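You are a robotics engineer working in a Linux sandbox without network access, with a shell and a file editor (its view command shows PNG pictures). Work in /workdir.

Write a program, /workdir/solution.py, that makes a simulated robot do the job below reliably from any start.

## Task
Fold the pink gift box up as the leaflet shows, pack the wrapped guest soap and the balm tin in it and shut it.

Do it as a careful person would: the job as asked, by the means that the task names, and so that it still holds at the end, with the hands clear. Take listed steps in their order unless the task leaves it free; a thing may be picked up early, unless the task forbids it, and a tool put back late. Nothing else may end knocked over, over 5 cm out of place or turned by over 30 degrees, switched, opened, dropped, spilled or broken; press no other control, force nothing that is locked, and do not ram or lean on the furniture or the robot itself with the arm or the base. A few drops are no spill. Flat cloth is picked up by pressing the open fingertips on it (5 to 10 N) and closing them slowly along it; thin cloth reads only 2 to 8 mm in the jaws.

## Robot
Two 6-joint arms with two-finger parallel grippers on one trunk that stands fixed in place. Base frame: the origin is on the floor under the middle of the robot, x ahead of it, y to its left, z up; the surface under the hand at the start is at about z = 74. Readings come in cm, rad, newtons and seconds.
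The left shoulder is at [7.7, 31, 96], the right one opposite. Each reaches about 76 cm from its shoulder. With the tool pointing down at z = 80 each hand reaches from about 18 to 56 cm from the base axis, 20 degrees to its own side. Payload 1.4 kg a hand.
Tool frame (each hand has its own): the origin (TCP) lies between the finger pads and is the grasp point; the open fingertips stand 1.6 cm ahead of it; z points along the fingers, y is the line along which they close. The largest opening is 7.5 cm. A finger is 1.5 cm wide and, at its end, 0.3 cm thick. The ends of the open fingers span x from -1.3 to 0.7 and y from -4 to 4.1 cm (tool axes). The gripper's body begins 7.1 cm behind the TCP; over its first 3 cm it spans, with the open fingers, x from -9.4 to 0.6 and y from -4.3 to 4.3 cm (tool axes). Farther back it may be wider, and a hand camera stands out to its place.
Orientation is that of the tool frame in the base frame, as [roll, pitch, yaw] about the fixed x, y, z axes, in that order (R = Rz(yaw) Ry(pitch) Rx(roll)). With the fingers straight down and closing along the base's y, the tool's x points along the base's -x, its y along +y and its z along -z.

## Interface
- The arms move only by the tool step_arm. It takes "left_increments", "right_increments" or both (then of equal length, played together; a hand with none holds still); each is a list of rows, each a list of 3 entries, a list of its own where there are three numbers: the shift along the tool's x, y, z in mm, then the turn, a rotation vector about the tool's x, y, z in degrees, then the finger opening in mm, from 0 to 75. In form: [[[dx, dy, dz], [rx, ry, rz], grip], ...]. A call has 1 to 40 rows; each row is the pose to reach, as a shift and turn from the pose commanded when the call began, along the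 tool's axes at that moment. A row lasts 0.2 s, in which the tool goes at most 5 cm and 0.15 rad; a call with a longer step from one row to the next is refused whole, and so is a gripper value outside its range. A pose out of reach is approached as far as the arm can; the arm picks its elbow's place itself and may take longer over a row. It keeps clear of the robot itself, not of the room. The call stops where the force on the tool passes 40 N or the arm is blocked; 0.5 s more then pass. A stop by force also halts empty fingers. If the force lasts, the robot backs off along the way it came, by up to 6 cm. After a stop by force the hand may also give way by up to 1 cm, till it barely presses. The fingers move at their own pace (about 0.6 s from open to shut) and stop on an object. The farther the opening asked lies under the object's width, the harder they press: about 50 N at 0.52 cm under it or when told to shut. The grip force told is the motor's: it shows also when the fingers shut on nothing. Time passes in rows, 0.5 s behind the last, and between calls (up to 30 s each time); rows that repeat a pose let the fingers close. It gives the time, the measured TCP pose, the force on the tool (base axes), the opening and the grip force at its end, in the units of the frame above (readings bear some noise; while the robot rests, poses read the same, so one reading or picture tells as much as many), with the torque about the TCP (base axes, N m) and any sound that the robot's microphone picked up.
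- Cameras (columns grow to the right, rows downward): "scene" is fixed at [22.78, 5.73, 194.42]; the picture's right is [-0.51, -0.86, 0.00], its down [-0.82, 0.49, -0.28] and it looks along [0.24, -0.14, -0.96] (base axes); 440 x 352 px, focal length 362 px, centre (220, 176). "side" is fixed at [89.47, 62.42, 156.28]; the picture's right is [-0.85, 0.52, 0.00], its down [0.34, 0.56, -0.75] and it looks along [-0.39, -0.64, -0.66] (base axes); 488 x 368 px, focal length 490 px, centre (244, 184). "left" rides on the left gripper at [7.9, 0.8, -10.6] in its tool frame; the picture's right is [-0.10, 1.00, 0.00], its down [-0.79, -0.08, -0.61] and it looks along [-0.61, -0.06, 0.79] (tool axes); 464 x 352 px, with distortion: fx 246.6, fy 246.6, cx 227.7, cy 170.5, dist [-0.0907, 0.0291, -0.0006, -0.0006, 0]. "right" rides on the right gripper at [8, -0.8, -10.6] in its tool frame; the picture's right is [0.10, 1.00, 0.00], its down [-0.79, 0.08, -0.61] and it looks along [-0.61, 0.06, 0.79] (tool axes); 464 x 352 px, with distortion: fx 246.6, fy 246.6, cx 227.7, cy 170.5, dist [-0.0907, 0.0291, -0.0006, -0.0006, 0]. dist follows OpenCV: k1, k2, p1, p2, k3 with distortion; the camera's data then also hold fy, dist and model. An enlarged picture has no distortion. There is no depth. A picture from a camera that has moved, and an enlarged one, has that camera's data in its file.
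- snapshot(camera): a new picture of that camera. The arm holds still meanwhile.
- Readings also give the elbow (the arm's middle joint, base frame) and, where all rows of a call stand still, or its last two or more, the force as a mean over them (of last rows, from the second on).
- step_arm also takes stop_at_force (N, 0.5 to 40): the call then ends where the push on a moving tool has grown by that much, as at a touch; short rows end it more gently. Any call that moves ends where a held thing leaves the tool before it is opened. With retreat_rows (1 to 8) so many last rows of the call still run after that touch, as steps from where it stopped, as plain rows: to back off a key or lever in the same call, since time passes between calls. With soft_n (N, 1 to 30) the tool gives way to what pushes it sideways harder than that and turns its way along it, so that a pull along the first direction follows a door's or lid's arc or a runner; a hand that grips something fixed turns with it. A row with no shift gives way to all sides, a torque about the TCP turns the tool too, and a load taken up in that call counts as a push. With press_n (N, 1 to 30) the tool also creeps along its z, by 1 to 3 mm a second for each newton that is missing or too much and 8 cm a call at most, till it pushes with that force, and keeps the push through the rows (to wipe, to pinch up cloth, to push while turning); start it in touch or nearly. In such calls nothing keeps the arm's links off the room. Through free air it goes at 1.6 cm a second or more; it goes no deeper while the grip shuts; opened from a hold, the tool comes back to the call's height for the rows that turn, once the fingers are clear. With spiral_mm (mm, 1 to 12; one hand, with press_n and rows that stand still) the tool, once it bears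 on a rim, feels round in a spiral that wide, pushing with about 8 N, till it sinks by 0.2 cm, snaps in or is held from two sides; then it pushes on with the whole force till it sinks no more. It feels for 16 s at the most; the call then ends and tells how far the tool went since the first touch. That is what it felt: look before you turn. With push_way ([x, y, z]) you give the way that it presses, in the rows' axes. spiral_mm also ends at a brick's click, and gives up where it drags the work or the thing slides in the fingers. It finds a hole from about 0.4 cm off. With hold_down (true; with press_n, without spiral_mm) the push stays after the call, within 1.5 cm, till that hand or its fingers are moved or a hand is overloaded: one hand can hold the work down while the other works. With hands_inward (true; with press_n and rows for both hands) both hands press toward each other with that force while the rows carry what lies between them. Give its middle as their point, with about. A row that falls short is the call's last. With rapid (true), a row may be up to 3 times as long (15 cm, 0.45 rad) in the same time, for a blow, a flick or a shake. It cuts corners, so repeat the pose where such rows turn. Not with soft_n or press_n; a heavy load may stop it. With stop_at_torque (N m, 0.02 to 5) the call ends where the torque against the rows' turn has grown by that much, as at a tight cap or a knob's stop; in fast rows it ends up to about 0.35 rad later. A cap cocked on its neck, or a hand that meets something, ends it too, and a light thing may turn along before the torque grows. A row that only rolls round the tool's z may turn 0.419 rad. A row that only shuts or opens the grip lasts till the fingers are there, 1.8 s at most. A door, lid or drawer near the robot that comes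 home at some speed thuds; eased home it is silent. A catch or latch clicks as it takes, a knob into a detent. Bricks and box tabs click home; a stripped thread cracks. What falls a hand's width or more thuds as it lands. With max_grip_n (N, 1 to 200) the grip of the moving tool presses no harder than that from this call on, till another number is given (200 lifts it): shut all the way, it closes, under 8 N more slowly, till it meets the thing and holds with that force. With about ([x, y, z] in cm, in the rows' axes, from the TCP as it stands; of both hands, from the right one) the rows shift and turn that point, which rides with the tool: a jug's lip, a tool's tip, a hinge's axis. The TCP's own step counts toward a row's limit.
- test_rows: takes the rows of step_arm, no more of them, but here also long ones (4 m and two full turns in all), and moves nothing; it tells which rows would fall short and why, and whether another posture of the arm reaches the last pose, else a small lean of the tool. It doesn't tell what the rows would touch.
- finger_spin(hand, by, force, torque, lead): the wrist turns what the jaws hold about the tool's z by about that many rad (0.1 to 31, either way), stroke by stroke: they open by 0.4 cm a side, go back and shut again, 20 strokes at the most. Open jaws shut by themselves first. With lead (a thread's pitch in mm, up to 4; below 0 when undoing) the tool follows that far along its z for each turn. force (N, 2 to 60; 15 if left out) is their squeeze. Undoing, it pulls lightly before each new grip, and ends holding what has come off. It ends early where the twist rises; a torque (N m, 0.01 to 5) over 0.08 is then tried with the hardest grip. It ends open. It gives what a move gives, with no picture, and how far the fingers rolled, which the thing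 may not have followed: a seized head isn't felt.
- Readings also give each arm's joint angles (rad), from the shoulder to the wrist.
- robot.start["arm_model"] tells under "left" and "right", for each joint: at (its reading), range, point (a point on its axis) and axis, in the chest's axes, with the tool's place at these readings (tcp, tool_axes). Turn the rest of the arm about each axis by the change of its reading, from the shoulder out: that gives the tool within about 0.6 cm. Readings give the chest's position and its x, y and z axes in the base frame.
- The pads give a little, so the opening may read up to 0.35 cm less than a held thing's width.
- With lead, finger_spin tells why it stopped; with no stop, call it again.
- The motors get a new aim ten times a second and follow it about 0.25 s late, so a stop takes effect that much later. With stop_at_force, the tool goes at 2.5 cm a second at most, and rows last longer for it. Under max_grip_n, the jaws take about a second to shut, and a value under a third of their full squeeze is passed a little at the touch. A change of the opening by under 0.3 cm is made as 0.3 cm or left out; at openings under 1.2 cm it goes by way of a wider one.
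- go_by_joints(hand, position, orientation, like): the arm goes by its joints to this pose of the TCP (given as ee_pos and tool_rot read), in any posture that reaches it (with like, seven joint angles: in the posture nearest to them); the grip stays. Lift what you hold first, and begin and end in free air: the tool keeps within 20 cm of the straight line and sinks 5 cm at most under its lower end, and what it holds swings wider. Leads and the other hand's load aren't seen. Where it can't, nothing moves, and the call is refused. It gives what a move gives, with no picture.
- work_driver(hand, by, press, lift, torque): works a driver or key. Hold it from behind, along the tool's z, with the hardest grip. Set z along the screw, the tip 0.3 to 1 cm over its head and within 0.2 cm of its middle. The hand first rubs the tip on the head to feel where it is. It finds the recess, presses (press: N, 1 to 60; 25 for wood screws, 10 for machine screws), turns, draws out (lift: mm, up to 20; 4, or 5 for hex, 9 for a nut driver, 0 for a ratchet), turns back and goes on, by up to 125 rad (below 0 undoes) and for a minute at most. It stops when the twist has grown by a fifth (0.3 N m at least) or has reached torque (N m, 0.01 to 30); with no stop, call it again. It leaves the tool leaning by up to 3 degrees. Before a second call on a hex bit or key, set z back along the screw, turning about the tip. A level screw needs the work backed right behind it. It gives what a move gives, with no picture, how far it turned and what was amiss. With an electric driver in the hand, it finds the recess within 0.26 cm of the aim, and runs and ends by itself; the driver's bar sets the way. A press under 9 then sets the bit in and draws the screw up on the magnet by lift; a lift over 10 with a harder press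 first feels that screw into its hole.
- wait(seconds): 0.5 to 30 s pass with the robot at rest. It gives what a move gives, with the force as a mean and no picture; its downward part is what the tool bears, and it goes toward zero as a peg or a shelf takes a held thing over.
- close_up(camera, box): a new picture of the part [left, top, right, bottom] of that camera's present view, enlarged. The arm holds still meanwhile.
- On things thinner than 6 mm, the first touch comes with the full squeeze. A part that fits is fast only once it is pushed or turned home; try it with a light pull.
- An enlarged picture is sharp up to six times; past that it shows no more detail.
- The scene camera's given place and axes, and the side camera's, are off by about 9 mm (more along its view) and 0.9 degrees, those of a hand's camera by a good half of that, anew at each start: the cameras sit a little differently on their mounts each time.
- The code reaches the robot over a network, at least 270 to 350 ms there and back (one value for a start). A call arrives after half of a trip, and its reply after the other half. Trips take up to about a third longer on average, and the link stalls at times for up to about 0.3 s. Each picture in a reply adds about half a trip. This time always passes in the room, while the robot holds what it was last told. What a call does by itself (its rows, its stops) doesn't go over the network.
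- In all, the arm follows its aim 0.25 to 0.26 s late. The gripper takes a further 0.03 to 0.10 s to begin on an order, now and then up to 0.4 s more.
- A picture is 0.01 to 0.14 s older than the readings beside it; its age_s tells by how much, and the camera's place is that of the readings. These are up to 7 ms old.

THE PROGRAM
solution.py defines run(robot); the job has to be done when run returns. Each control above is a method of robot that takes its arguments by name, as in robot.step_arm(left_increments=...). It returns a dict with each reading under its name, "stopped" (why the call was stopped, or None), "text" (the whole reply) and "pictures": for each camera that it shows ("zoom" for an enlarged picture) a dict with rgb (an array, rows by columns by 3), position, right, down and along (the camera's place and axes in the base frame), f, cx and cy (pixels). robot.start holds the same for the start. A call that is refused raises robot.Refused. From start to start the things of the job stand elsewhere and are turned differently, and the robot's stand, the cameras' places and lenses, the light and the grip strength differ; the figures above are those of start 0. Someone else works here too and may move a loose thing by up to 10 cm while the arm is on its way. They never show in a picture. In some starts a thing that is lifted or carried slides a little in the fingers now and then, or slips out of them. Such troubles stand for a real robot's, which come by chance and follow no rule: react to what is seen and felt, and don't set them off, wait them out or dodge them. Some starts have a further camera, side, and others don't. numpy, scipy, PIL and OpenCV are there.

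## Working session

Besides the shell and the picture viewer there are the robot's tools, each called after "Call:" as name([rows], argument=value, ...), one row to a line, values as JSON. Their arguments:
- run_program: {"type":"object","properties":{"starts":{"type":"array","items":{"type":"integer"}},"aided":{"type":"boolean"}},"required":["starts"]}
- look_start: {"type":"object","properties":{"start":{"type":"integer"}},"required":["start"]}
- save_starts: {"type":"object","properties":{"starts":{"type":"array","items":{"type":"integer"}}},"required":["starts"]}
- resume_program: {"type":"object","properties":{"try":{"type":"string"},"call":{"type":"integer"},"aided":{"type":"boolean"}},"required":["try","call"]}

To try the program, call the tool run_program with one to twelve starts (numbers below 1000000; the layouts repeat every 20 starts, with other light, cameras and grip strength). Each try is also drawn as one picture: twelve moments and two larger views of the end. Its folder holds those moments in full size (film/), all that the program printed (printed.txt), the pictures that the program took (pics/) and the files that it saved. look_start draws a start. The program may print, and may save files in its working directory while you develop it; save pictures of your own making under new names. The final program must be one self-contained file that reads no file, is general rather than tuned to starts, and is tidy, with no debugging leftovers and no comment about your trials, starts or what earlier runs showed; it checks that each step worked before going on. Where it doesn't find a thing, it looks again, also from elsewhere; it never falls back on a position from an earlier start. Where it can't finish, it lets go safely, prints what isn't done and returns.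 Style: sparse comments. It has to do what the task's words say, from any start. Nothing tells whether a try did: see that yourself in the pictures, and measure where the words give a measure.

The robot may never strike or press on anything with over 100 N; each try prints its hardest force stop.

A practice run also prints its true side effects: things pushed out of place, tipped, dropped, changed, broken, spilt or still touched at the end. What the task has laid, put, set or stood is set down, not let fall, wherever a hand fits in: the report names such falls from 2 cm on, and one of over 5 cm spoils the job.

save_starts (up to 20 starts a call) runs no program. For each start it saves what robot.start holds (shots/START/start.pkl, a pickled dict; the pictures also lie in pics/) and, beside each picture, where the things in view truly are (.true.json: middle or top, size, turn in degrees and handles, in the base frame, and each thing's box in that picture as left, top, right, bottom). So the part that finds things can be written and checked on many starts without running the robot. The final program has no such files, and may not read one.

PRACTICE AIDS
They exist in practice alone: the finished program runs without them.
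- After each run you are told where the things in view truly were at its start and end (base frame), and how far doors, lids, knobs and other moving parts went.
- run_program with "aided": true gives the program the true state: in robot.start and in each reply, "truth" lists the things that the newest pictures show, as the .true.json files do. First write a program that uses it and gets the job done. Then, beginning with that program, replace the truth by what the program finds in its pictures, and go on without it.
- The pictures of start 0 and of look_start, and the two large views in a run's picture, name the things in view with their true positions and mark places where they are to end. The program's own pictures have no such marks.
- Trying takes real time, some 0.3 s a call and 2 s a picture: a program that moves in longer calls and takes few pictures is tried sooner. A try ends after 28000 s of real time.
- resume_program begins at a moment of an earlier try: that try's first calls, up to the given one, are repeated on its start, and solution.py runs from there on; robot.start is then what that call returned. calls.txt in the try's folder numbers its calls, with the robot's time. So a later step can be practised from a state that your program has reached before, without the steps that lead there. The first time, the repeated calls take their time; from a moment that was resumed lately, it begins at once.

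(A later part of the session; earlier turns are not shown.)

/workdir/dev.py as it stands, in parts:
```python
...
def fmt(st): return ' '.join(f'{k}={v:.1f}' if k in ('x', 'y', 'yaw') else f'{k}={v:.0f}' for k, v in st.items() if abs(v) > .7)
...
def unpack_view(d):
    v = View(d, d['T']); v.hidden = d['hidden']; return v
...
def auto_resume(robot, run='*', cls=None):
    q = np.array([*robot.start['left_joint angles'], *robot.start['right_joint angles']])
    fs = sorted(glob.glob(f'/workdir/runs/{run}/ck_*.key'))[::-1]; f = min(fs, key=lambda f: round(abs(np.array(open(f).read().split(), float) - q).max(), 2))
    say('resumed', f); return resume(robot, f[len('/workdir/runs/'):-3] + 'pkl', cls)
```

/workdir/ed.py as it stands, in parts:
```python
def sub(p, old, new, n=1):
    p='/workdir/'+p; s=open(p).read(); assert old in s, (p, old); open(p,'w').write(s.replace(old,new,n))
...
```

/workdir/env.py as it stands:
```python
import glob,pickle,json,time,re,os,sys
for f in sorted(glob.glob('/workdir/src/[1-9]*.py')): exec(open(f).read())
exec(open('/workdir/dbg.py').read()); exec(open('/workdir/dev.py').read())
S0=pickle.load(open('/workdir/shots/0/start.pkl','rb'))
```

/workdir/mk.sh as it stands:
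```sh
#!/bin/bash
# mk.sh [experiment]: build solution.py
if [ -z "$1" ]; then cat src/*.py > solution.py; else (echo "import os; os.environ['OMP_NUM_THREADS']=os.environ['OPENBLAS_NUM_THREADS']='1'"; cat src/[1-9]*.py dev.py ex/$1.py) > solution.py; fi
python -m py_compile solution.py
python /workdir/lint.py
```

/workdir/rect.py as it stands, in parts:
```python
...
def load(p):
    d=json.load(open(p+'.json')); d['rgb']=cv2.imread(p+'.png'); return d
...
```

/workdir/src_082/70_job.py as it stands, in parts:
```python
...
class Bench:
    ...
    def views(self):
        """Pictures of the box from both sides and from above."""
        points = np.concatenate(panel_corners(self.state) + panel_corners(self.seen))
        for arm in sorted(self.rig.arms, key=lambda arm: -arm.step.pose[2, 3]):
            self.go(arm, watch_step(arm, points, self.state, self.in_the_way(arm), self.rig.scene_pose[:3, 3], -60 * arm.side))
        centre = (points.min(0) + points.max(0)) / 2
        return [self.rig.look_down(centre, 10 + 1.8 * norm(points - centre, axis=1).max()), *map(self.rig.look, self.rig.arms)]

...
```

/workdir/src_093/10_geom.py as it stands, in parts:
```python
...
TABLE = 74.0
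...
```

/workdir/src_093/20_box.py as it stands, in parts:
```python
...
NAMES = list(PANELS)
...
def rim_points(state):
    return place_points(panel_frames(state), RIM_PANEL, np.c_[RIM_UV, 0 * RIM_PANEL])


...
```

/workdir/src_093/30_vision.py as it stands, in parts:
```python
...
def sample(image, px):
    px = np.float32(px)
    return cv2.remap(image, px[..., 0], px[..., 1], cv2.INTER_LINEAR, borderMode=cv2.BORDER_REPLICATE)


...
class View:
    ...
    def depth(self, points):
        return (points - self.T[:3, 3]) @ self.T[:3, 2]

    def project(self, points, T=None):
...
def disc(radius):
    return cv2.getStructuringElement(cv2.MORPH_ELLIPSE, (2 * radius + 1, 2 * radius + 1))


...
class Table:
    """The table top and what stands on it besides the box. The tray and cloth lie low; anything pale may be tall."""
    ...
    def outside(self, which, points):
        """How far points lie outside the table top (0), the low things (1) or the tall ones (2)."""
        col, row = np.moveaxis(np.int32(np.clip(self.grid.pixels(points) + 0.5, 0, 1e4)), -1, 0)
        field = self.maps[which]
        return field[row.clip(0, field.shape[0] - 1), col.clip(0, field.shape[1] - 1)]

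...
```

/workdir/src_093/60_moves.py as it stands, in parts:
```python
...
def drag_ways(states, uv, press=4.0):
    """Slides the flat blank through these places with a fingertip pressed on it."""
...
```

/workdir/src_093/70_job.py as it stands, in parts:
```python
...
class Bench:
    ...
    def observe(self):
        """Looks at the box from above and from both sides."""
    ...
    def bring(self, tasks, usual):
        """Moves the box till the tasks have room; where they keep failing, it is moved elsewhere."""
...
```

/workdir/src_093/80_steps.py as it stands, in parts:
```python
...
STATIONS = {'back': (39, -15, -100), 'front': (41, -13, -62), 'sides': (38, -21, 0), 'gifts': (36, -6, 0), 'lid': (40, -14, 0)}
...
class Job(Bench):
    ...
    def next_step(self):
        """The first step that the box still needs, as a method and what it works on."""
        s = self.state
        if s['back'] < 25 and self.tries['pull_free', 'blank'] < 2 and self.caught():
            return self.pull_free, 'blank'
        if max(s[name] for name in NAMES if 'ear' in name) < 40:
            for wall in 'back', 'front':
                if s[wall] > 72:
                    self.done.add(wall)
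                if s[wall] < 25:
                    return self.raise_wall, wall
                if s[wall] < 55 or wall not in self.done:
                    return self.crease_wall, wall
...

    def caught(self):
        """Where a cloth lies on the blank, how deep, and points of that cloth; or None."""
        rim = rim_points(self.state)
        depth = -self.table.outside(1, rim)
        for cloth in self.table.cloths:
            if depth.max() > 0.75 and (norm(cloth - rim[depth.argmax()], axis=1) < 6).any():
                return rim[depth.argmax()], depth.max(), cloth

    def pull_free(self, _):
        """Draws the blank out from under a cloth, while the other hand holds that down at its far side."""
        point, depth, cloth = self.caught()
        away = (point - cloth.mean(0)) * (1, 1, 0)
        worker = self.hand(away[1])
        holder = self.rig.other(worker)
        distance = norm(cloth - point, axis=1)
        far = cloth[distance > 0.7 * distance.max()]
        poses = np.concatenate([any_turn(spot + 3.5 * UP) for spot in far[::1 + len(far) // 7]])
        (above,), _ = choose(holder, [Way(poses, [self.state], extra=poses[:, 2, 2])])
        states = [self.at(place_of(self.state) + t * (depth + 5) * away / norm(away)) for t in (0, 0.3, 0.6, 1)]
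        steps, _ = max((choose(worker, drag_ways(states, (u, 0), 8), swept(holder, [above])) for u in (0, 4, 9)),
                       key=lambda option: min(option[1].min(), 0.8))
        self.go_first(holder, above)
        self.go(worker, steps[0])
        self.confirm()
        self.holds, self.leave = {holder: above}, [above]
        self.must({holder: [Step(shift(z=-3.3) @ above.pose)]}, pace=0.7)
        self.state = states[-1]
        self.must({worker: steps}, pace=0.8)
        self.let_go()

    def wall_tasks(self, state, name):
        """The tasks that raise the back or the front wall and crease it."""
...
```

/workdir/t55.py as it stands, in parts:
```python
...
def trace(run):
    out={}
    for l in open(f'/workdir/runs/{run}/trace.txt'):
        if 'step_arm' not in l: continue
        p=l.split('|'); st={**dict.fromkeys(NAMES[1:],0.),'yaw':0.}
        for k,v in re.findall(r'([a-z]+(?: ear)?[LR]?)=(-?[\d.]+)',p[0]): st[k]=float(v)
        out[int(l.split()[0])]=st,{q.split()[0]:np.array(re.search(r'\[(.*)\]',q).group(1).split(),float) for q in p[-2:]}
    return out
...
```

View /workdir/v/a.png

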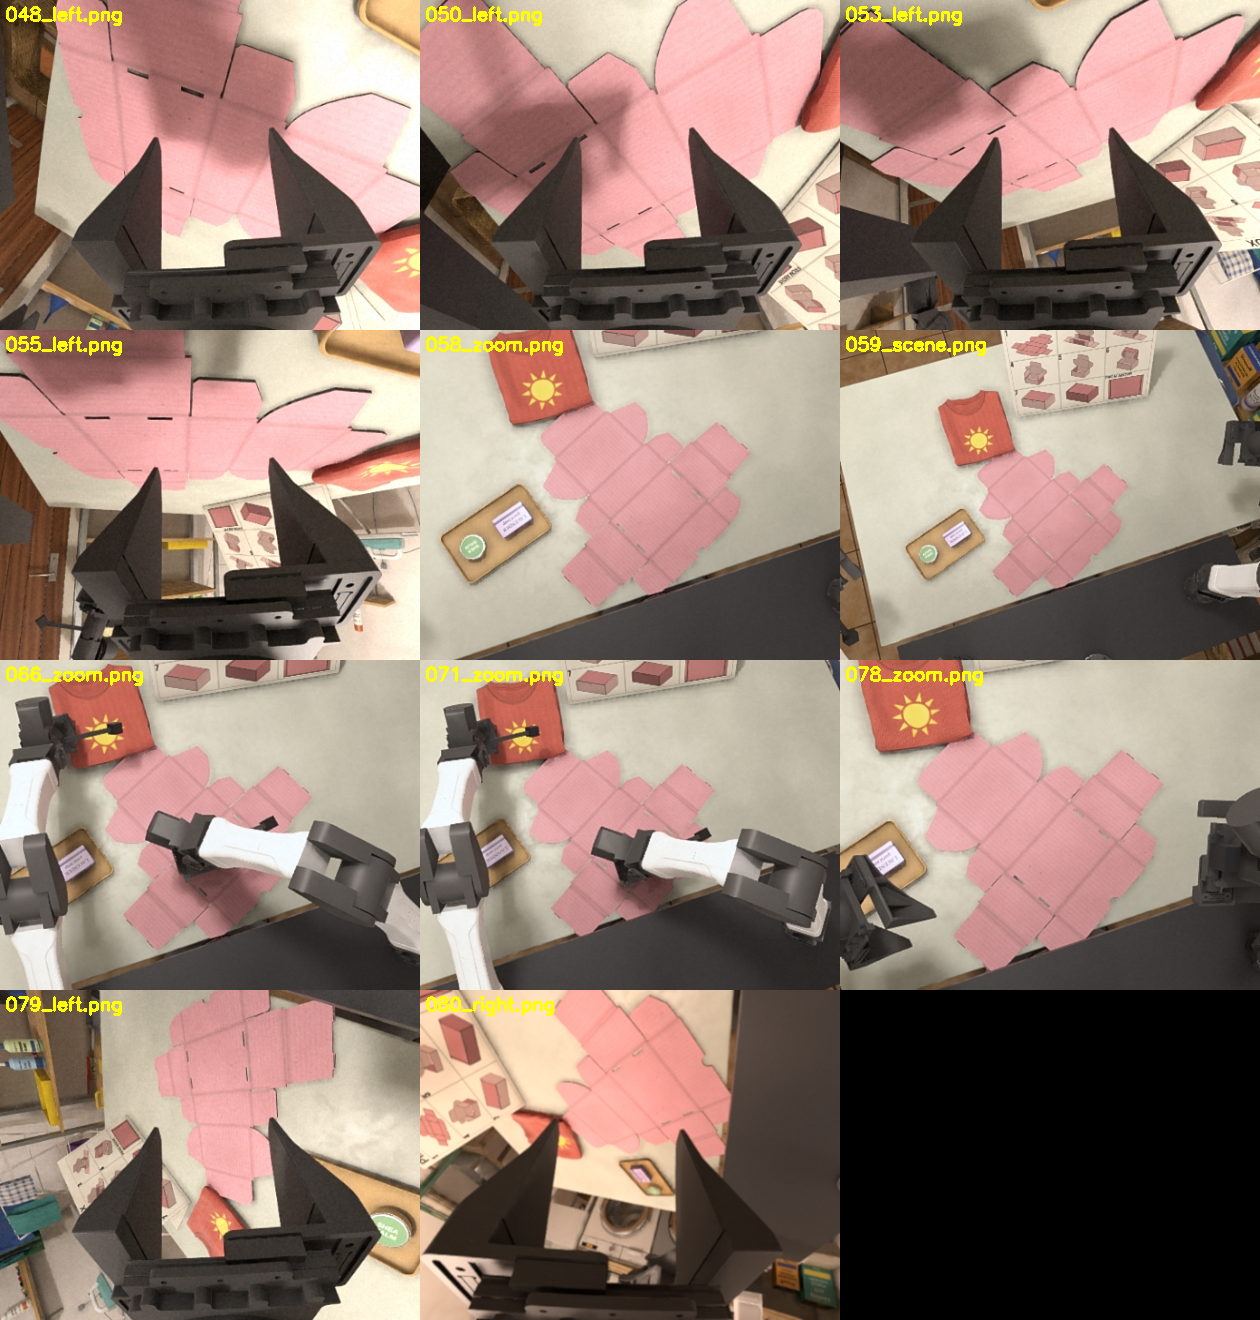

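```bash
cd /workdir && for s in 36 39 24 26 25; do ./lg.py "094:$s" 'cal|pull|UNCLEAR|!!|Trying|MOVED|stopped in|drag' 170 | cut -c1-170; done
```

```text
== 094_start36
cal x=36.5 y=-4.6 yaw=34.5 gauge [-0.5 0.01 0 0 0 -0.01] n 49 raise_wall back drag [39 -15 -100]  => x=37.2 y=-18.0 yaw=-2.6 [n63]
drag [39 -15 -100]  => x=36.8 y=-21.1 yaw=-46.8 [n78]
drag [39 -15 -100]  => x=37.4 yaw=-67.4 [n92]
drag [39 -15 -100]  => x=38.3 y=-15.6 yaw=-96.3 [n107]
raise_wall front drag [41 -13 -62]  => back=83 x=40.2 yaw=-64.5 [n208]
== 094_start39
cal x=32.7 y=-13.3 yaw=-5.2 gauge [-0.16 0.15 0 0 0 0.01] n 49 raise_wall back drag [39 -15 -100]  => x=35.8 y=-19.9 yaw=-49.6 [n62]
drag [39 -15 -100]  => x=37.9 y=-16.0 yaw=-93.4 [n77]
raise_wall front drag [41 -16 -62]  => back=83 x=40.9 y=-15.4 yaw=-65.6 [n178]
== 094_start24
cal x=32.8 y=-17.2 yaw=-2.6 gauge [0.52 -0.05 0 0 0 0] n 49 raise_wall back drag [39 -15 -100]  => x=36.6 y=-20.1 yaw=-43.7 [n66]
drag [39 -15 -100]  => x=37.9 y=-21.1 yaw=-69.7 [n81]
drag [39 -15 -100]  => x=38.7 y=-15.9 yaw=-95.9 [n96]
raise_wall front drag [41 -13 -62]  => back=80 x=41.0 yaw=-66.2 [n200]
roll_side innerR r0.8/0.8 ~90/97/64>90/97/64 [615]>> stopped in row 2 (right hand): the held thing left the tool [616]>> stopped in row 3 (right hand): the held thing l =
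== 094_start26
cal x=40.8 y=-14.5 yaw=-30.5 gauge [0.4 0.2 0 0 0 -0.02] n 49 raise_wall back drag [39 -15 -100]  => x=41.3 y=-20.4 yaw=-60.8 [n64]
drag [39 -15 -100]  => x=39.5 y=-15.7 yaw=-95.5 [n80]
raise_wall front drag [41 -13 -62]  => back=82 x=41.1 yaw=-64.5 [n181]
== 094_start25
cal x=32.6 y=-14.8 yaw=-31.9 gauge [0.22 0.1 0 0 0 0.01] n 49 raise_wall back drag [39 -15 -100]  => x=37.1 y=-19.9 yaw=-64.5 [n63]
drag [39 -15 -100]  => x=37.9 y=-14.9 yaw=-95.5 [n78]
raise_wall front drag [41 -19 -50]  => back=75 beL=-26 beR=-21 x=38.8 y=-16.7 yaw=-55.8 [n180]
```

```bash
cd /workdir && sed -n '/^class Table/,$p' src/30_vision.py; sed -n '/def move/,/def look(/p' src/50_rig.py | head -70
```

```text
class TableMap:
    """A grid over the table; rows run along x and columns along y."""

    def __init__(self, cell, z=TABLE):
        self.cell, self.origin = cell, np.array([-15.0, -85.0])
        X, Y = np.meshgrid(np.arange(-15, 100, cell), np.arange(-85, 70, cell), indexing='ij')
        self.points = np.stack([X, Y, np.full_like(X, z)], -1)

    def pixels(self, points):
        return ((np.asarray(points)[..., :2] - self.origin) / self.cell)[..., ::-1]

    def draw(self, view, image):
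        return sample(image, view.project(self.points))


def find_blank(view, near=None):
    """The place of the flat blank that fits the card seen best, and how much of it shows as card."""
    grid = TableMap(0.6, TABLE + CARD)
    seen = view.shows(grid.points)
    evidence = (grid.draw(view, np.float32(2 * view.card + 0.9 * view.glare)) - 1) * seen
    allowed = np.ones_like(seen) if near is None else norm(grid.points[..., :2] - (near['x'], near['y']), axis=-1) < 8
    best = (-np.inf, None)
    for yaw in np.arange(-180, 180, 3) if near is None else near['yaw'] + np.arange(-10, 11, 2):
        shape = np.zeros((105, 105), np.float32)
        for corners in panel_corners({'x': 0, 'y': 0, 'yaw': yaw}):
            cv2.fillPoly(shape, [np.int32(np.round(corners[:, 1::-1] / grid.cell + 52))], 1)
        score = np.where(allowed, cv2.filter2D(evidence, -1, shape, borderType=cv2.BORDER_CONSTANT), -np.inf)
        at = np.unravel_index(np.argmax(score), score.shape)
        if score[at] / shape.sum() > best[0]:
            best = (score[at] / shape.sum(), {'x': grid.points[at][0], 'y': grid.points[at][1], 'yaw': float(yaw)})
    return best[1], best[0]


def ray_hits(frames, eye, points):
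    """The part of the way from the eye to each point at which each panel is met."""
    hits = np.full((len(frames), len(points)), np.inf)
    for i, (T, (normals, limits)) in enumerate(zip(frames, BOUNDS)):
        e, d = (eye - T[:3, 3]) @ T[:3, :3], (points - eye) @ T[:3, :3]
        t = (np.sign(e[2]) * CARD / 2 - e[2]) / np.where(abs(d[:, 2]) < 1e-9, 1e-9, d[:, 2])
        inside = ((e[:2] + t[:, None] * d[:, :2]) @ normals.T < limits + 0.03).all(1) & (t > 0)
        hits[i, inside] = t[inside]
    return hits


class Rim:
    """The card's edges that a view should show, matched to the edges found up to reach pixels off."""

    def __init__(self, view, state, reach):
        self.view = view
        frames, eye = panel_frames(state), view.T[:3, 3]
        facing = np.sign(np.einsum('ij,ij->i', eye - frames[:, :3, 3], frames[:, :3, 2]))
        local = np.c_[RIM_UV, facing[RIM_PANEL] * CARD / 2]
        P = place_points(frames, RIM_PANEL, local)
        out = np.einsum('nij,nj->ni', frames[RIM_PANEL, :3, :2], RIM_OUT)
        px = view.project(P)
        along = view.project(P + 0.05 * np.cross(frames[RIM_PANEL, :3, 2], out)) - px
        normal = np.c_[along[:, 1], -along[:, 0]] / (norm(along, axis=1)[:, None] + 1e-9)
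        breadth = np.sum(normal * (view.project(P + 0.05 * out) - px), 1) * 20
        normal *= np.sign(breadth)[:, None]
        ok = view.shows(P) & (abs(breadth) * view.depth(P) > 0.15 * view.f)
        distance = norm(P - eye, axis=1)
        ok[ok] = ~view.glare[tuple(np.int32(np.clip(px - reach * normal, 0, (view.w - 1, view.h - 1)))[ok].T[::-1])]
        hits = ray_hits(frames, eye, P - 0.1 * out)
        hits[RIM_PANEL, np.arange(len(P))] = np.inf
        ok &= (hits.min(0) - 1) * distance > -0.25
        hits = ray_hits(frames, eye, P + 0.4 * out)
        hits[0, (RIM_PANEL == 0) & (abs(RIM_UV) < (5, 8.5)).all(1)] = np.inf
        ok &= (hits.min(0) - 1) * distance > 0.8
        self.panel, self.local, self.px, self.normal = RIM_PANEL[ok], local[ok], px[ok], normal[ok]
        self.seen, self.weight = self.px, np.zeros(0)
        if ok.any():
            self.match(reach)

    def match(self, reach):
        steps = np.arange(-reach - 2, reach + 3)
        px = self.px[:, None] + steps[None, :, None] * self.normal[:, None]
        m, hidden = sample(self.view.pink, px), sample(self.view.hidden, px) > 0
        drop = m[:, 1:-3] - m[:, 3:-1] + 0.5 * (m[:, :-4] - m[:, 4:])
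        drop /= 1.5 * np.maximum(m[:, :-4], m[:, 1:-3]) + 20
        drop[hidden[:, 4:] | hidden[:, :-4]] = 0
        steps = steps[2:-2]
        k = np.clip(np.argmax(drop * (1 - 0.4 * (steps / reach) ** 2), 1), 1, len(steps) - 2)
        a, b, c = (drop[np.arange(len(k)), k + j] for j in (-1, 0, 1))
        offset = steps[k] + np.clip(0.5 * (a - c) / np.minimum(a - 2 * b + c, -1e-6), -1, 1)
        self.seen = self.px + offset[:, None] * self.normal
        self.weight = np.clip((b - 0.1) / 0.25, 0, 1)

    def error(self, frames, T=None):
        px = self.view.project(place_points(frames, self.panel, self.local), T)
        return np.sum((px - self.seen) * self.normal, 1)


def robust_fit(error, weight, x, sigma, scale, rounds=2):
    """Fits x, held toward zero by sigma; returns x and its information matrix."""
    for _ in range(rounds):
        e = error(x)
        J = np.stack([(error(x + 1e-3 * s * d) - e) / (1e-3 * s) for s, d in zip(sigma, np.eye(len(x)))], 1)
        step = np.zeros(len(x))
        for _ in range(4):
            w = weight / (1 + ((e + J @ step) / scale) ** 2) ** 2 / (2 * scale) ** 2
            H = J.T @ (J * w[:, None]) + np.diag(sigma ** -2.0)
            step = -np.linalg.solve(H, J.T @ (w * e) + x / sigma ** 2)
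        x = x + step
    return x, H


def locate_camera(view, state):
    """Moves the view's camera till the box fits; returns the pose's information matrix, or None."""
    start, frames, x = view.T, panel_frames(state), np.zeros(6)
    for reach in (24, 14, 8, 4, 3):
        rim = Rim(view, state, reach)
        if len(rim.weight) < 80:
            return None
        x, H = robust_fit(lambda x: rim.error(frames, start @ nudge(x)), rim.weight, x,
                          np.repeat([1.5, 0.05], 3), reach / 3)
        view.T = start @ nudge(x)
    return H if np.mean((rim.weight > 0.3) & (abs(rim.error(frames)) < 2)) > 0.65 else None


def fingertip_ray(picture):
    """Where the one dark finger in an enlarged picture ends, on the camera's unit plane."""
    f, level = picture['f'], cv2.GaussianBlur(picture['rgb'].max(2), (0, 0), 1.0)
    quarter = len(level) // 4
    dark = level < 0.6 * np.percentile(level[-quarter:], 5) + 0.4 * np.median(level[:quarter])
    n, labels, stats, _ = cv2.connectedComponentsWithStats(
        cv2.morphologyEx(np.uint8(dark), cv2.MORPH_OPEN, np.ones((5, 5))))
    if n < 2:
        return None
    rows, cols = np.nonzero(labels == 1 + np.argmax(stats[1:, 4]))
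    end = rows < rows.min() + 0.01 * f
    return np.array([cols[end].mean() + 0.5 - picture['cx'], rows[end].mean() - 0.006 * f + 0.5 - picture['cy']]) / f


def disc(radius):
    return cv2.getStructuringElement(cv2.MORPH_ELLIPSE, (2 * radius + 1, 2 * radius + 1))


def filled_hull(mask):
    return cv2.fillConvexPoly(np.zeros(mask.shape, np.uint8), cv2.convexHull(cv2.findNonZero(np.uint8(mask))), 1)


def filled_oblong(mask):
    corners = cv2.boxPoints(cv2.minAreaRect(cv2.findNonZero(np.uint8(mask))))
    return cv2.fillConvexPoly(np.zeros(mask.shape, np.uint8), np.int32(corners + 0.5), 1)


def blobs(mask, least):
    n, labels, stats, _ = cv2.connectedComponentsWithStats(np.uint8(mask))
    return [labels == i for i in np.argsort(-stats[:, 4]) if i and stats[i, 4] >= least]


def shades(rgb):
    """Brightness, redness and blueness, as logarithms."""
    R, G, B = cv2.split(np.log(np.float32(rgb) + 8))
    return np.stack([G, R - G, B - G], -1)


class Table:
    """The table top and what stands on it besides the box. The tray and cloth lie low; anything pale may be tall."""

    def __init__(self, views, blank):
        self.grid = grid = TableMap(0.5)
        seen, colour = np.zeros(grid.points.shape[:2], bool), np.zeros(grid.points.shape, np.float32)
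        for view in views:
            shown = view.shows(grid.points)
            colour[shown] = shades(grid.draw(view, cv2.GaussianBlur(view.rgb, (0, 0), 0.7)))[shown]
            seen |= shown
        card = np.zeros(seen.shape, np.uint8)
        for corners in panel_corners(blank):
            cv2.fillPoly(card, [np.int32(np.round(grid.pixels(corners)))], 1)
        card, ring = (cv2.dilate(card, disc(radius)) > 0 for radius in (3, 24))
        seen &= ~card
        ring &= seen
        self.white = np.median(colour[ring & (colour[..., 0] >= np.median(colour[ring, 0]))], 0)
        light, red, blue = np.moveaxis(colour - self.white, -1, 0)
        rough = cv2.morphologyEx(light, cv2.MORPH_GRADIENT, disc(1))
        bare = seen & (light > -1) & (abs(red) < 0.06 - 0.06 * light) & (abs(blue) < 0.08 - 0.2 * light) & (rough < 0.15)
        bare = cv2.morphologyEx(np.uint8(bare), cv2.MORPH_OPEN, disc(3)) > 0
        bare = np.any([blob for blob in blobs(bare, 100) if (blob & ring).any() and np.median(light[blob]) > -0.5], 0)
        top = filled_hull(bare | (norm(grid.points - box_axes(blank)[:3, 3], axis=-1) < 11))
        things = cv2.morphologyEx(np.uint8(seen & ~bare) & cv2.erode(top, disc(3)), cv2.MORPH_OPEN, disc(3))
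        wood = cv2.morphologyEx(np.uint8((red > 0.1) & (blue < -0.15 + 0.1 * light)) & things, cv2.MORPH_OPEN, disc(1))
        cloth = cv2.morphologyEx(np.uint8(red > 0.45) & things, cv2.MORPH_OPEN, disc(3))
        low, tall = np.zeros_like(top), np.zeros_like(top)
        trays = blobs(cv2.morphologyEx(wood & (1 - cv2.dilate(cloth, disc(4))), cv2.MORPH_CLOSE, disc(3)), 150)
        self.trays = [grid.points[filled_hull(blob) > 0].mean(0) for blob in trays]
        self.cloths = [grid.points[cv2.erode(filled_oblong(blob), disc(6)) > 0] for blob in blobs(cloth, 500)]
        for blob in trays + blobs(cloth, 500):
            low |= filled_oblong(blob)
        for blob in blobs(cv2.morphologyEx(things & (1 - cv2.dilate(low, disc(4))), cv2.MORPH_OPEN, disc(3)), 120):
            if grid.points[blob][:, 0].mean() > blank['x'] + 20:
                tall |= cv2.dilate(filled_hull(blob), disc(1))
        self.maps = [grid.cell * (cv2.distanceTransform(1 - mask, cv2.DIST_L2, 5) - cv2.distanceTransform(mask, cv2.DIST_L2, 5))
                     for mask in (top, low, tall)]

    def outside(self, which, points):
        """How far points lie outside the table top (0), the low things (1) or the tall ones (2)."""
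        col, row = np.moveaxis(np.int32(np.clip(self.grid.pixels(points) + 0.5, 0, 1e4)), -1, 0)
        field = self.maps[which]
        return field[row.clip(0, field.shape[0] - 1), col.clip(0, field.shape[1] - 1)]

    def covers(self, view):
        """The pixels of a view that look at the things on the table."""
        px = cuboid(range(2, view.h, 4), range(2, view.w, 4), (0,))[:, 1::-1]
        points = view.on_plane(px, TABLE + 1)
        near = np.minimum(self.outside(1, points), self.outside(2, points)) < 1.5
        return cv2.resize(np.uint8(near).reshape(-1, len(range(2, view.w, 4))), (view.w, view.h)) > 0

    def gap(self, points, slack=0.0):
        """The room between points and the things on the table; the low ones count as smaller by the slack."""
        height, beside = points[..., 2] - TABLE, self.outside(1, points) + slack
        low = np.where(height < 2.4, beside, np.hypot(np.maximum(beside, 0), height - 2.4))
        return np.minimum(low, 0.93 * self.outside(2, points) + 0.37 * height)


    def move(self, paths, pace=2.0, turn=6.0, hold=1, **options):
        """Takes each hand through its steps on straight lines, in time with the other hand."""
        rows = {arm: [arm.step] for arm in paths}
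        for i in range(max(len(path) for path in paths.values())):
            legs = {}
            for arm, path in paths.items():
                a, b = rows[arm][-1], path[min(i, len(path) - 1)]
                legs[arm] = a, Step(b.pose, a.grip if b.grip is None else b.grip, b.force, b.torque)
            count = int(max(max(row_count(a.pose, b.pose, pace, turn), norm(a.force - b.force) / 2.5)
                            for a, b in legs.values())) + 1
            for arm, (a, b) in legs.items():
                rows[arm] += [a.toward(b, (n + 1) / count) for n in range(count)]
        return self.play({arm: r[1:] + r[-1:] * hold for arm, r in rows.items()}, **options)

    def route(self, arm, goal, clear):
        """Poses that lead through the air to the goal, with the hand that high over the table on the way."""
        def raised(T, height):
            best = T
            for rise in np.arange(1, height - lowest(T) + 1):
                for back in range(12):
                    inward = (arm.shoulder - T[:3, 3]) * (1, 1, 0)
                    higher = shift(*(inward / norm(inward) * back + (0, 0, rise))) @ T
                    if arm.joints(higher)[1] > 0.02:
                        best = higher
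                        break
            return best

        start = arm.step.pose
        for height in np.arange(clear, 36, 3):
            a, b = raised(start, height), raised(goal, height)
            qa, qb = arm.joints(a)[0], arm.joints(b)[0]
            across = [arm.chain(qa + t * (qb - qa))[0] @ TIP for t in np.linspace(0, 1, 9)[1:-1]]
            ends = min(beam_gap(start), beam_gap(goal), 2.5)
            if beam_gap(np.array(across)).min() >= ends and min(map(lowest, across)) > clear - 2:
                break
        return [a, *across, b, goal]

    def travel(self, goals, clear=10.0):
        """Brings each hand to its step by way of the given height."""
        for _ in range(2):
            rows = {}
            for arm, goal in goals.items():
                poses = [arm.step.pose, *self.route(arm, goal.pose, clear)]
                time = np.cumsum([0] + [row_count(A, B, 3.8, 7) + 1e-6 for A, B in zip(poses, poses[1:])])
                marks = np.interp(np.linspace(0, time[-1], int(time[-1]) + 2)[1:-1], time, np.arange(len(time)))
                rows[arm] = [Step(blend(poses[int(m)], poses[int(m) + 1], m % 1), goal.grip if m > 1 else arm.step.grip)
                             for m in marks] + [goal] * 3
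            if self.play(rows, free=True):
                return
        raise Trouble('an arm could not get where it was sent')

    def look(self, arm):
```

```bash
cd /workdir && python - <<'EOF'
from ed import *
p='src/80_steps.py'
sub(p, """        s = self.state
        if s['back'] < 25 and self.tries['pull_free', 'blank'] < 2 and self.caught():
""", """        s, pulls = self.state, self.tries['pull_free', 'blank']
        if s['back'] < 25 and pulls < 4 and self.caught(-2.5 if pulls else 0.75):
""")
sub(p, '''    def caught(self):
        """Where a cloth lies on the blank, how deep, and points of that cloth; or None."""''',
'''    def caught(self, least):
        """Where a cloth reaches at least so far over the blank, how far, and points of that cloth; or None."""''')
sub(p, "if depth.max() > 0.75 and (norm(cloth - rim[depth.argmax()], axis=1) < 6).any():", "if depth.max() > least and (norm(cloth - rim[depth.argmax()], axis=1) < 7.5).any():")
sub(p, "point, depth, cloth = self.caught()", "point, depth, cloth = self.caught(-2.5)")
sub(p, "drag_ways(states, (u, 0), 8)", "drag_ways(states, (u, 0), 15)")
EOF
cat ex/go.py ex/full.py; sed -n '/^def fresh/,$p' dev.py
```

```text
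def run(robot): finish(auto_resume(robot))
def run(robot): finish(fresh(robot))
def fresh(robot, cls=None):
    robot = Spy(robot); rig = Rig(robot); T0 = globals()['Table']
    def Tab(views, blank): pickle.dump(dict(views=[pack_view(v) for v in views], blank=blank), open('table.pkl', 'wb')); return T0(views, blank)
    globals()['Table'] = Tab; blank, table = survey(rig); globals()['Table'] = T0
    robot.set_gauge(blank); say('cal', fmt(blank), 'gauge', twist(robot.T['gauge']['T']), 'n', robot.n)
    job = (cls or Dev)(rig, blank, table); job.ck(); return job
def finish(job):
    try: job.run(); print('DONE', end=' '); job.withdraw()
    except Trouble as t: print('FAILED', t, end=' ')
    print(job.tag, f't={job.rig.robot.clock:.0f} n={job.rig.robot.n} cpu={time.process_time():.0f}', {k: v for k, v in job.tries.items() if v > 1})
import glob
def auto_resume(robot, run='*', cls=None):
    q = np.array([*robot.start['left_joint angles'], *robot.start['right_joint angles']])
    fs = sorted(glob.glob(f'/workdir/runs/{run}/ck_*.key'))[::-1]; f = min(fs, key=lambda f: round(abs(np.array(open(f).read().split(), float) - q).max(), 2))
    say('resumed', f); return resume(robot, f[len('/workdir/runs/'):-3] + 'pkl', cls)
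```

```bash
cd /workdir && cat > ex/pull.py <<'EOF'
def run(robot):
    job = auto_resume(robot, '094_start34')
    while job.next_step()[0].__name__ == 'pull_free':
        job.failures = job.tries['pull_free', 'blank']; job.tries['pull_free', 'blank'] += 1
        print('caught', job.caught(-2.5)[1]); job.pull_free('blank'); job.observe(); print(fmt(job.state))
    job.failures = 0
    job.bring(lambda state: job.wall_tasks(state, 'back'), STATIONS['back']); print(fmt(job.state))
EOF
./mk.sh pull && grep -n "^4[89] \|^50 " runs/094_start34/calls.txt | cut -c1-100
```

```text
48:48 70.7 s close_up
49:49 72.0 s snapshot
50:50 78.9 s step_arm
```

Call:
resume_program(try="094_start34", call=49, aided=true)

```text
start 34: the program ran to its end; ended at 400 s after 122 calls; force stops 0; side effects: child tee was pushed out of place; picture: runs/095_start34/film.png
truly, at the start (base frame, cm): pink gift box middle [32.6, -4.4, 74.2], turned -64.0 degrees; wrapped guest soap middle [40.0, 24.5, 75.4], turned 108.0 degrees; pink gift box inside top [33.0, -4.3, 74.3], turned -64.0 degrees; balm tin middle [37.1, 33.4, 75.3], turned 108.0 degrees; pink gift box front wall middle [24.5, -8.4, 74.2], turned to 0.0 degrees (shut 90.0, open 0.0); pink gift box left front ear middle [19.7, 1.5, 74.1], turned to 0.0 degrees (shut 90.0, open 0.0); pink gift box left outer wall middle [27.2, 6.5, 74.2], turned to 0.0 degrees (shut 90.0, open 0.0); pink gift box left wall top middle [25.5, 9.9, 74.2], turned to 0.0 degrees (shut 90.0, open 0.0); pink gift box back wall middle [40.7, -0.4, 74.2], turned to 0.1 degrees (shut 90.0, open 0.0); pink gift box left back ear middle [35.7, 9.4, 74.2], turned to -0.0 degrees (shut 90.0, open 0.0); pink gift box right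 front ear middle [29.5, -18.3, 74.2], turned to -0.0 degrees (shut 90.0, open 0.0); pink gift box left inner wall middle [23.9, 13.2, 74.2], turned to 0.0 degrees (shut 90.0, open 0.0); pink gift box right outer wall middle [38.1, -15.4, 74.2], turned to -0.0 degrees (shut 90.0, open 0.0); bamboo tray middle [38.7, 28.5, 74.6], turned 108.0 degrees; pink gift box right back ear middle [45.5, -10.3, 74.2], turned to -0.0 degrees (shut 90.0, open 0.0); pink gift box right wall top middle [39.7, -18.8, 74.2], turned to 0.0 degrees (shut 90.0, open 0.0)
truly, at the end (base frame, cm): pink gift box middle [37.0, -15.3, 74.2], turned 174.0 degrees; wrapped guest soap middle [40.0, 24.5, 75.4], turned 108.0 degrees; pink gift box inside top [36.9, -15.7, 74.3], turned 174.0 degrees; balm tin middle [37.1, 33.4, 75.3], turned 108.0 degrees; pink gift box tuck flap middle [34.3, -41.7, 74.2], turned to 0.2 degrees (shut 90.0, open 0.0); pink gift box right lid wing middle [25.0, -32.1, 74.2], turned to 0.1 degrees (shut 90.0, open 0.0); pink gift box lid middle [35.2, -33.2, 74.1], turned to 0.0 degrees (shut 90.0, open 0.0); pink gift box right back ear middle [25.1, -23.1, 74.2], turned to 0.1 degrees (shut 90.0, open 0.0); pink gift box right front ear middle [26.9, -5.4, 74.2], turned to 0.1 degrees (shut 90.0, open 0.0); pink gift box back wall middle [36.1, -24.4, 74.2], turned to -0.0 degrees (shut 90.0, open 0.0); pink gift box left lid wing middle [45.3, -34.2, 74.2], turned to 0.3 degrees (shut 90.0, open 0.0); pink gift box front wall middle [37.9, -6.4, 74.2], turned to 0.0 degrees (shut 90.0, open 0.0); pink gift box right outer wall middle [24.8, -14.1, 74.2], turned to 0.0 degrees (shut 90.0, open 0.0); pink gift box right wall top middle [21.1, -13.7, 74.2],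 turned to -0.0 degrees (shut 90.0, open 0.0); pink gift box right inner wall middle [17.4, -13.3, 74.2], turned to 0.0 degrees (shut 90.0, open 0.0); pink gift box left back ear middle [47.0, -25.3, 74.2], turned to 0.3 degrees (shut 90.0, open 0.0)
truly, parts that move: pink gift box front wall turns from 90 (shut) to 0 (open) degrees: 0 at the start, 0 to 0.3 on the way, 0 at the end; pink gift box left front ear turns from 90 (shut) to 0 (open) degrees: 0 at the start, 0 to 0.1 on the way, 0.1 at the end; pink gift box left outer wall turns from 90 (shut) to 0 (open) degrees: 0 at the start, 0 to 0 on the way, 0 at the end; pink gift box left wall top turns from 90 (shut) to 0 (open) degrees: 0 at the start, 0 to 0.2 on the way, 0.1 at the end; pink gift box back wall turns from 90 (shut) to 0 (open) degrees: 0.1 at the start, -0 to 0.8 on the way, -0 at the end; pink gift box left back ear turns from 90 (shut) to 0 (open) degrees: -0 at the start, -0 to 0.3 on the way, 0.3 at the end; pink gift box right front ear turns from 90 (shut) to 0 (open) degrees: -0 at the start, -0 to 0.1 on the way, 0.1 at the end; pink gift box left inner wall turns from 90 (shut) to 0 (open) degrees: 0 at the start, 0 to 0 on the way, 0 at the end
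caught 2.0
x=30.2 y=-6.2 yaw=32.4
caught -1.5
x=30.0 y=-6.2 yaw=33.6
caught -2.0
x=29.5 y=-6.1 yaw=33.9
x=36.5 y=-15.0 yaw=-95.6
```

```bash
cd /workdir && grep -n "^BEAM\|^TRUNK\|^SHOULDER\|^MAST" -A0 src/*.py; ls runs/095_start34/pics | grep png | tr '\n' ' '; cat runs/095_start34/trace.txt | cut -c1-60,118-200 | sed -n 1,34p
```

```text
src/40_arm.py:5:BEAM = cuboid((-6, 16), (-43, 43), (82, 89.3))
src/40_arm.py:6:TRUNK = cuboid((-6, 16), (-43, 43), (70, 89.3))
src/40_arm.py:7:SHOULDER = cuboid((0, 12), (25, 35), (89, 103))
src/40_arm.py:8:MAST = cuboid((-6, 8), (-6, 6), (89, 170))
061_scene.png 068_zoom.png 073_zoom.png 078_zoom.png 080_left.png 081_right.png 089_zoom.png 094_zoom.png 101_zoom.png 102_left.png 103_right.png 113_zoom.png 118_zoom.png 124_zoom.png 125_left.png 126_right.png 132_zoom.png 135_zoom.png 141_zoom.png 142_left.png 143_right.png 144_zoom.png 149_zoom.png 150_left.png 151_right.png 152_zoom.png 155_zoom.png 156_right.png 157_left.png 165_zoom.png 168_zoom.png 171_zoom.png 172_left.png 173_right.png 180_zoom.png 182_zoom.png 188_zoom.png 189_left.png 190_right.png 196_zoom.png 198_zoom.png 204_zoom.png 205_left.png 206_right.png 50 78 step_arm x=32.6 y=-4.4 yaw=26.0 | soap [40.  24.5 75.416.5 82. ] | right w7.50 g0 [ 32.4 -48.1  95.5]
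51 80 step_arm x=32.6 y=-4.4 yaw=26.0 | soap [40.  24.5 75.416.4 79.6] | right w7.50 g0 [ 32.4 -48.1  95.5]
52 84 step_arm x=32.6 y=-4.4 yaw=26.4 | soap [40.  24.5 75.416.4 79.6] | right w0.00 g40 [36.3 -1.9 80.4]
53 86 step_arm x=32.6 y=-4.4 yaw=26.4 | soap [40.  24.5 75.416.4 79.6] | right w0.00 g39 [36.  -2.3 78.4]
54 86 close_up x=32.6 y=-4.4 yaw=26.4 | soap [40.  24.5 75.4ight w0.00 g0 [0]
55 89 step_arm x=32.6 y=-4.4 yaw=26.4 | soap [40.  24.5 75.416.4 77.1] | right w0.00 g41 [36.  -2.3 78.4]
56 96 step_arm x=30.6 y=-6.5 yaw=32.0 | soap [40.  24.5 75.416.4 77.1] | right w0.00 g40 [30.1 -6.7 78.6]
57 98 step_arm x=30.6 y=-6.5 yaw=32.0 | soap [40.  24.5 75.416.4 78.6] | right w0.00 g40 [30.2 -6.7 78.6]
58 98 close_up x=30.6 y=-6.5 yaw=32.0 | soap [40.  24.5 75.4ight w0.00 g0 [0]
59 103 step_arm x=30.6 y=-6.5 yaw=32.0 lid=1 | soap [40.  24[24.9 17.8 99.1] | right w0.00 g40 [30.2 -6.7 78.6]
60 104 step_arm x=30.6 y=-6.5 yaw=32.0 lid=1 | soap [40.  24[24.6 17.8 99.5] | right w0.00 g41 [30.2 -6.7 78.6]
61 108 step_arm x=30.6 y=-6.5 yaw=32.0 lid=1 | soap [40.  24[24.6 17.8 99.5] | right w7.47 g0 [ 24.7 -23.7 105.2]
62 108 close_up x=30.6 y=-6.5 yaw=32.0 lid=1 | soap [40.  24[0] | right w0.00 g0 [0]
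63 108 snapshot x=30.6 y=-6.5 yaw=32.0 lid=1 | soap [40.  24[0] | right w0.00 g0 [0]
64 108 snapshot x=30.6 y=-6.5 yaw=32.0 lid=1 | soap [40.  24[0] | right w0.00 g0 [0]
65 119 step_arm x=30.6 y=-6.5 yaw=32.0 lid=1 | soap [40.  24[24.6 17.8 99.5] | right w7.47 g0 [ 32.5 -48.6  95.7]
66 123 step_arm x=30.6 y=-6.5 yaw=32.0 lid=1 | soap [40.  24 [68.5 16.6 82.2] | right w7.47 g0 [ 32.5 -48.6  95.7]
67 125 step_arm x=30.6 y=-6.5 yaw=32.0 lid=1 | soap [40.  24 [68.7 16.4 79.9] | right w7.47 g0 [ 32.5 -48.6  95.7]
68 129 step_arm x=30.6 y=-6.5 yaw=32.0 lid=1 | soap [40.  24 [68.8 16.4 79.9] | right w0.00 g40 [33.9 -4.2 80.4]
69 131 step_arm x=30.6 y=-6.5 yaw=32.0 lid=1 | soap [40.  24 [68.8 16.4 79.9] | right w0.00 g40 [34.  -4.  78.3]
70 131 close_up x=30.6 y=-6.5 yaw=32.0 lid=1 | soap [40.  24[0] | right w0.00 g0 [0]
71 133 step_arm x=30.6 y=-6.5 yaw=32.0 lid=1 | soap [40.  24 [69.1 16.3 77. ] | right w0.00 g40 [34.  -4.  78.3]
72 140 step_arm x=30.4 y=-6.5 yaw=33.4 lid=1 | soap [40.  24 [69.1 16.2 77. ] | right w0.00 g40 [30.7 -5.6 78.6]
73 142 step_arm x=30.4 y=-6.5 yaw=33.4 lid=1 | soap [40.  24 [68.7 16.3 78.8] | right w0.00 g40 [30.7 -5.6 78.6]
74 142 close_up x=30.4 y=-6.5 yaw=33.4 lid=1 | soap [40.  24[0] | right w0.00 g0 [0]
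75 147 step_arm x=30.4 y=-6.5 yaw=33.4 lid=1 | soap [40.  24[24.5 17.6 98.9] | right w0.00 g40 [30.7 -5.6 78.6]
76 149 step_arm x=30.4 y=-6.5 yaw=33.4 lid=1 | soap [40.  24[24.2 17.8 99.1] | right w0.00 g40 [30.7 -5.6 78.7]
77 150 step_arm x=30.4 y=-6.5 yaw=33.4 lid=1 | soap [40.  24[24.2 17.9 99.4] | right w0.00 g40 [30.7 -5.6 78.7]
78 154 step_arm x=30.4 y=-6.5 yaw=33.4 lid=1 | soap [40.  24[24.2 17.9 99.4] | right w7.50 g0 [ 25.3 -25.  104.5]
79 155 step_arm x=30.4 y=-6.5 yaw=33.4 lid=1 | soap [40.  24[24.2 17.9 99.4] | right w7.50 g0 [ 25.2 -25.1 104.2]
80 155 close_up x=30.4 y=-6.5 yaw=33.4 lid=1 | soap [40.  24[0] | right w0.00 g0 [0]
81 155 snapshot x=30.4 y=-6.5 yaw=33.4 lid=1 | soap [40.  24[0] | right w0.00 g0 [0]
82 155 snapshot x=30.4 y=-6.5 yaw=33.4 lid=1 | soap [40.  24[0] | right w0.00 g0 [0]
83 164 step_arm x=30.4 y=-6.5 yaw=33.4 lid=1 | soap [40.  24[24.2 17.9 99.4] | right w7.50 g0 [ 32.5 -48.4  95.3]
```

View /workdir/runs/095_start34/film.png

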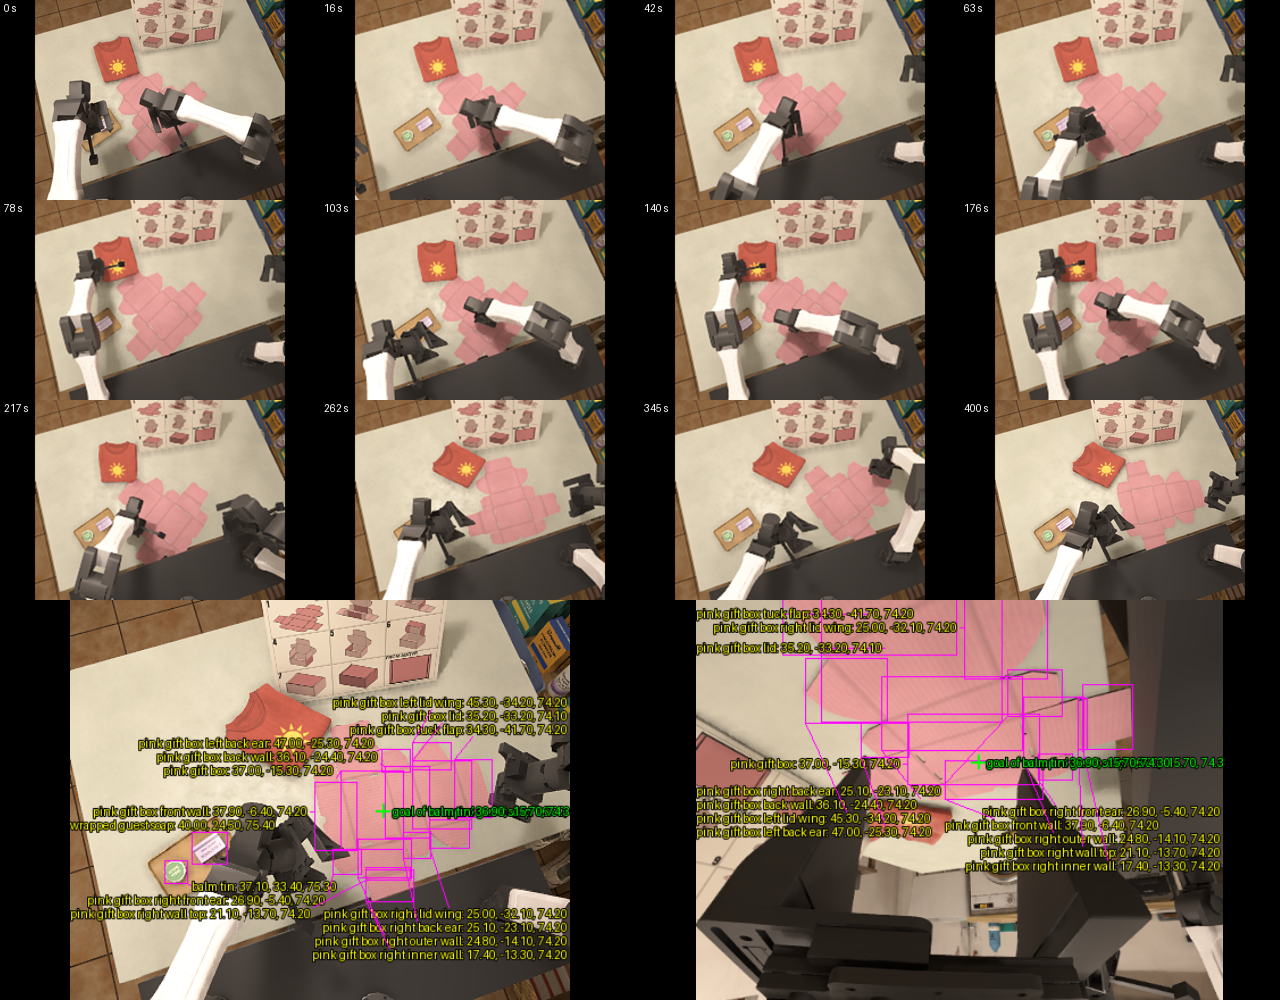

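```bash
cd /workdir && export OMP_NUM_THREADS=1 && cat > t77.py <<'EOF'
from env import *
import glob
out=[]
for f in sorted(glob.glob('/workdir/runs/0[89]*/trace.txt')):
    best=(99,)
    first=None
    for l in open(f):
        head=l.split('|')[0]; v=dict(re.findall(r'(\w+)=(\S+)',head))
        if 'x' not in v or float(v.get('front',0))>5 or float(v.get('back',0))>5: continue
        s={k:float(v[k]) for k in ('x','y','yaw')}
        p=rim_points({**dict.fromkeys(NAMES[1:],0.0),**s}); i=p[:,0].argmin()
        first=first or round(p[i,0],1)
        best=min(best,(round(p[i,0],1),round(p[i,1],1),int(l.split()[0])))
    if best[0]<14.5: out.append((best,first,f.split('/')[-2]))
for o in sorted(out): print(*[float(a) for a in o[0]],float(o[1]),o[2])
EOF
python t77.py | head -30
```

```text
7.8 -11.2 1.0 7.8 082_start12
7.8 -11.2 1.0 7.8 083_start12
7.8 -11.2 1.0 7.8 084_start12
7.8 -11.2 1.0 7.8 085_start12
7.8 -11.2 1.0 7.8 086_start12
7.8 -11.2 1.0 7.8 087_start12
8.1 -33.8 19.0 8.2 092_start38
9.5 -41.3 71.0 10.2 083_start17
10.2 -7.0 1.0 10.2 082_start17
10.2 -7.0 1.0 10.2 084_start17
10.2 -7.0 1.0 10.2 085_start17
10.2 -7.0 1.0 10.2 086_start17
10.5 -25.9 69.0 16.0 092_start29
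10.6 -23.6 67.0 14.5 088_start2
10.8 -15.1 82.0 14.5 092_start22
10.9 -25.1 149.0 16.8 095_start34
11.8 -21.2 67.0 14.5 087_start2
11.9 -9.5 65.0 14.5 083_start2
12.0 -21.6 1.0 12.0 091_start15
12.3 -28.4 70.0 16.8 092_start34
12.5 -20.3 97.0 17.8 082_start13
12.6 8.1 1.0 12.6 091_start8
12.9 1.9 1.0 12.9 091_start10
13.0 -31.2 55.0 16.0 087_start9
13.1 -32.0 55.0 16.0 088_start9
13.1 -30.0 87.0 16.8 094_start34
13.2 -25.7 75.0 19.4 086_start4
13.3 -25.7 118.0 17.8 087_start13
13.5 -26.1 56.0 15.7 083_start5
13.5 -26.1 56.0 15.7 086_start5
```

```bash
cd /workdir && export OMP_NUM_THREADS=1 && cat > t78.py <<'EOF'
from env import *
ims=[]
for r in sys.argv[1:]:
    d=pickle.load(open(f'/workdir/runs/{r}/table.pkl','rb')); views=[unpack_view(v) for v in d['views']]; T=Table(views,d['blank'])
    v=views[-1]; xs,ys=np.arange(85,5,-0.125),np.arange(40,-40,-0.125)
    P=np.stack([*np.meshgrid(xs,ys,indexing='ij'),np.full((len(xs),len(ys)),TABLE+0.8)],-1)
    im=np.ascontiguousarray(np.uint8(sample(v.rgb,v.project(P)))[...,::-1])
    for w,c in (1,(255,0,0)),(2,(0,255,0)),(0,(0,255,255)):
        m=np.uint8(T.outside(w,P)<0); im[cv2.morphologyEx(m,cv2.MORPH_GRADIENT,disc(1))>0]=c
    for p in rim_points({**dict.fromkeys(NAMES[1:],0.0),**d['blank']}): cv2.circle(im,(int((40-p[1])*8),int((85-p[0])*8)),1,(0,0,0),-1)
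    ims.append(im)
cv2.imwrite('/workdir/v/a.png',np.hstack(ims))
EOF
grep -n "def unpack_view" dev.py; python t78.py 094_start34 094_start36
```

```text
76:def unpack_view(d):
```

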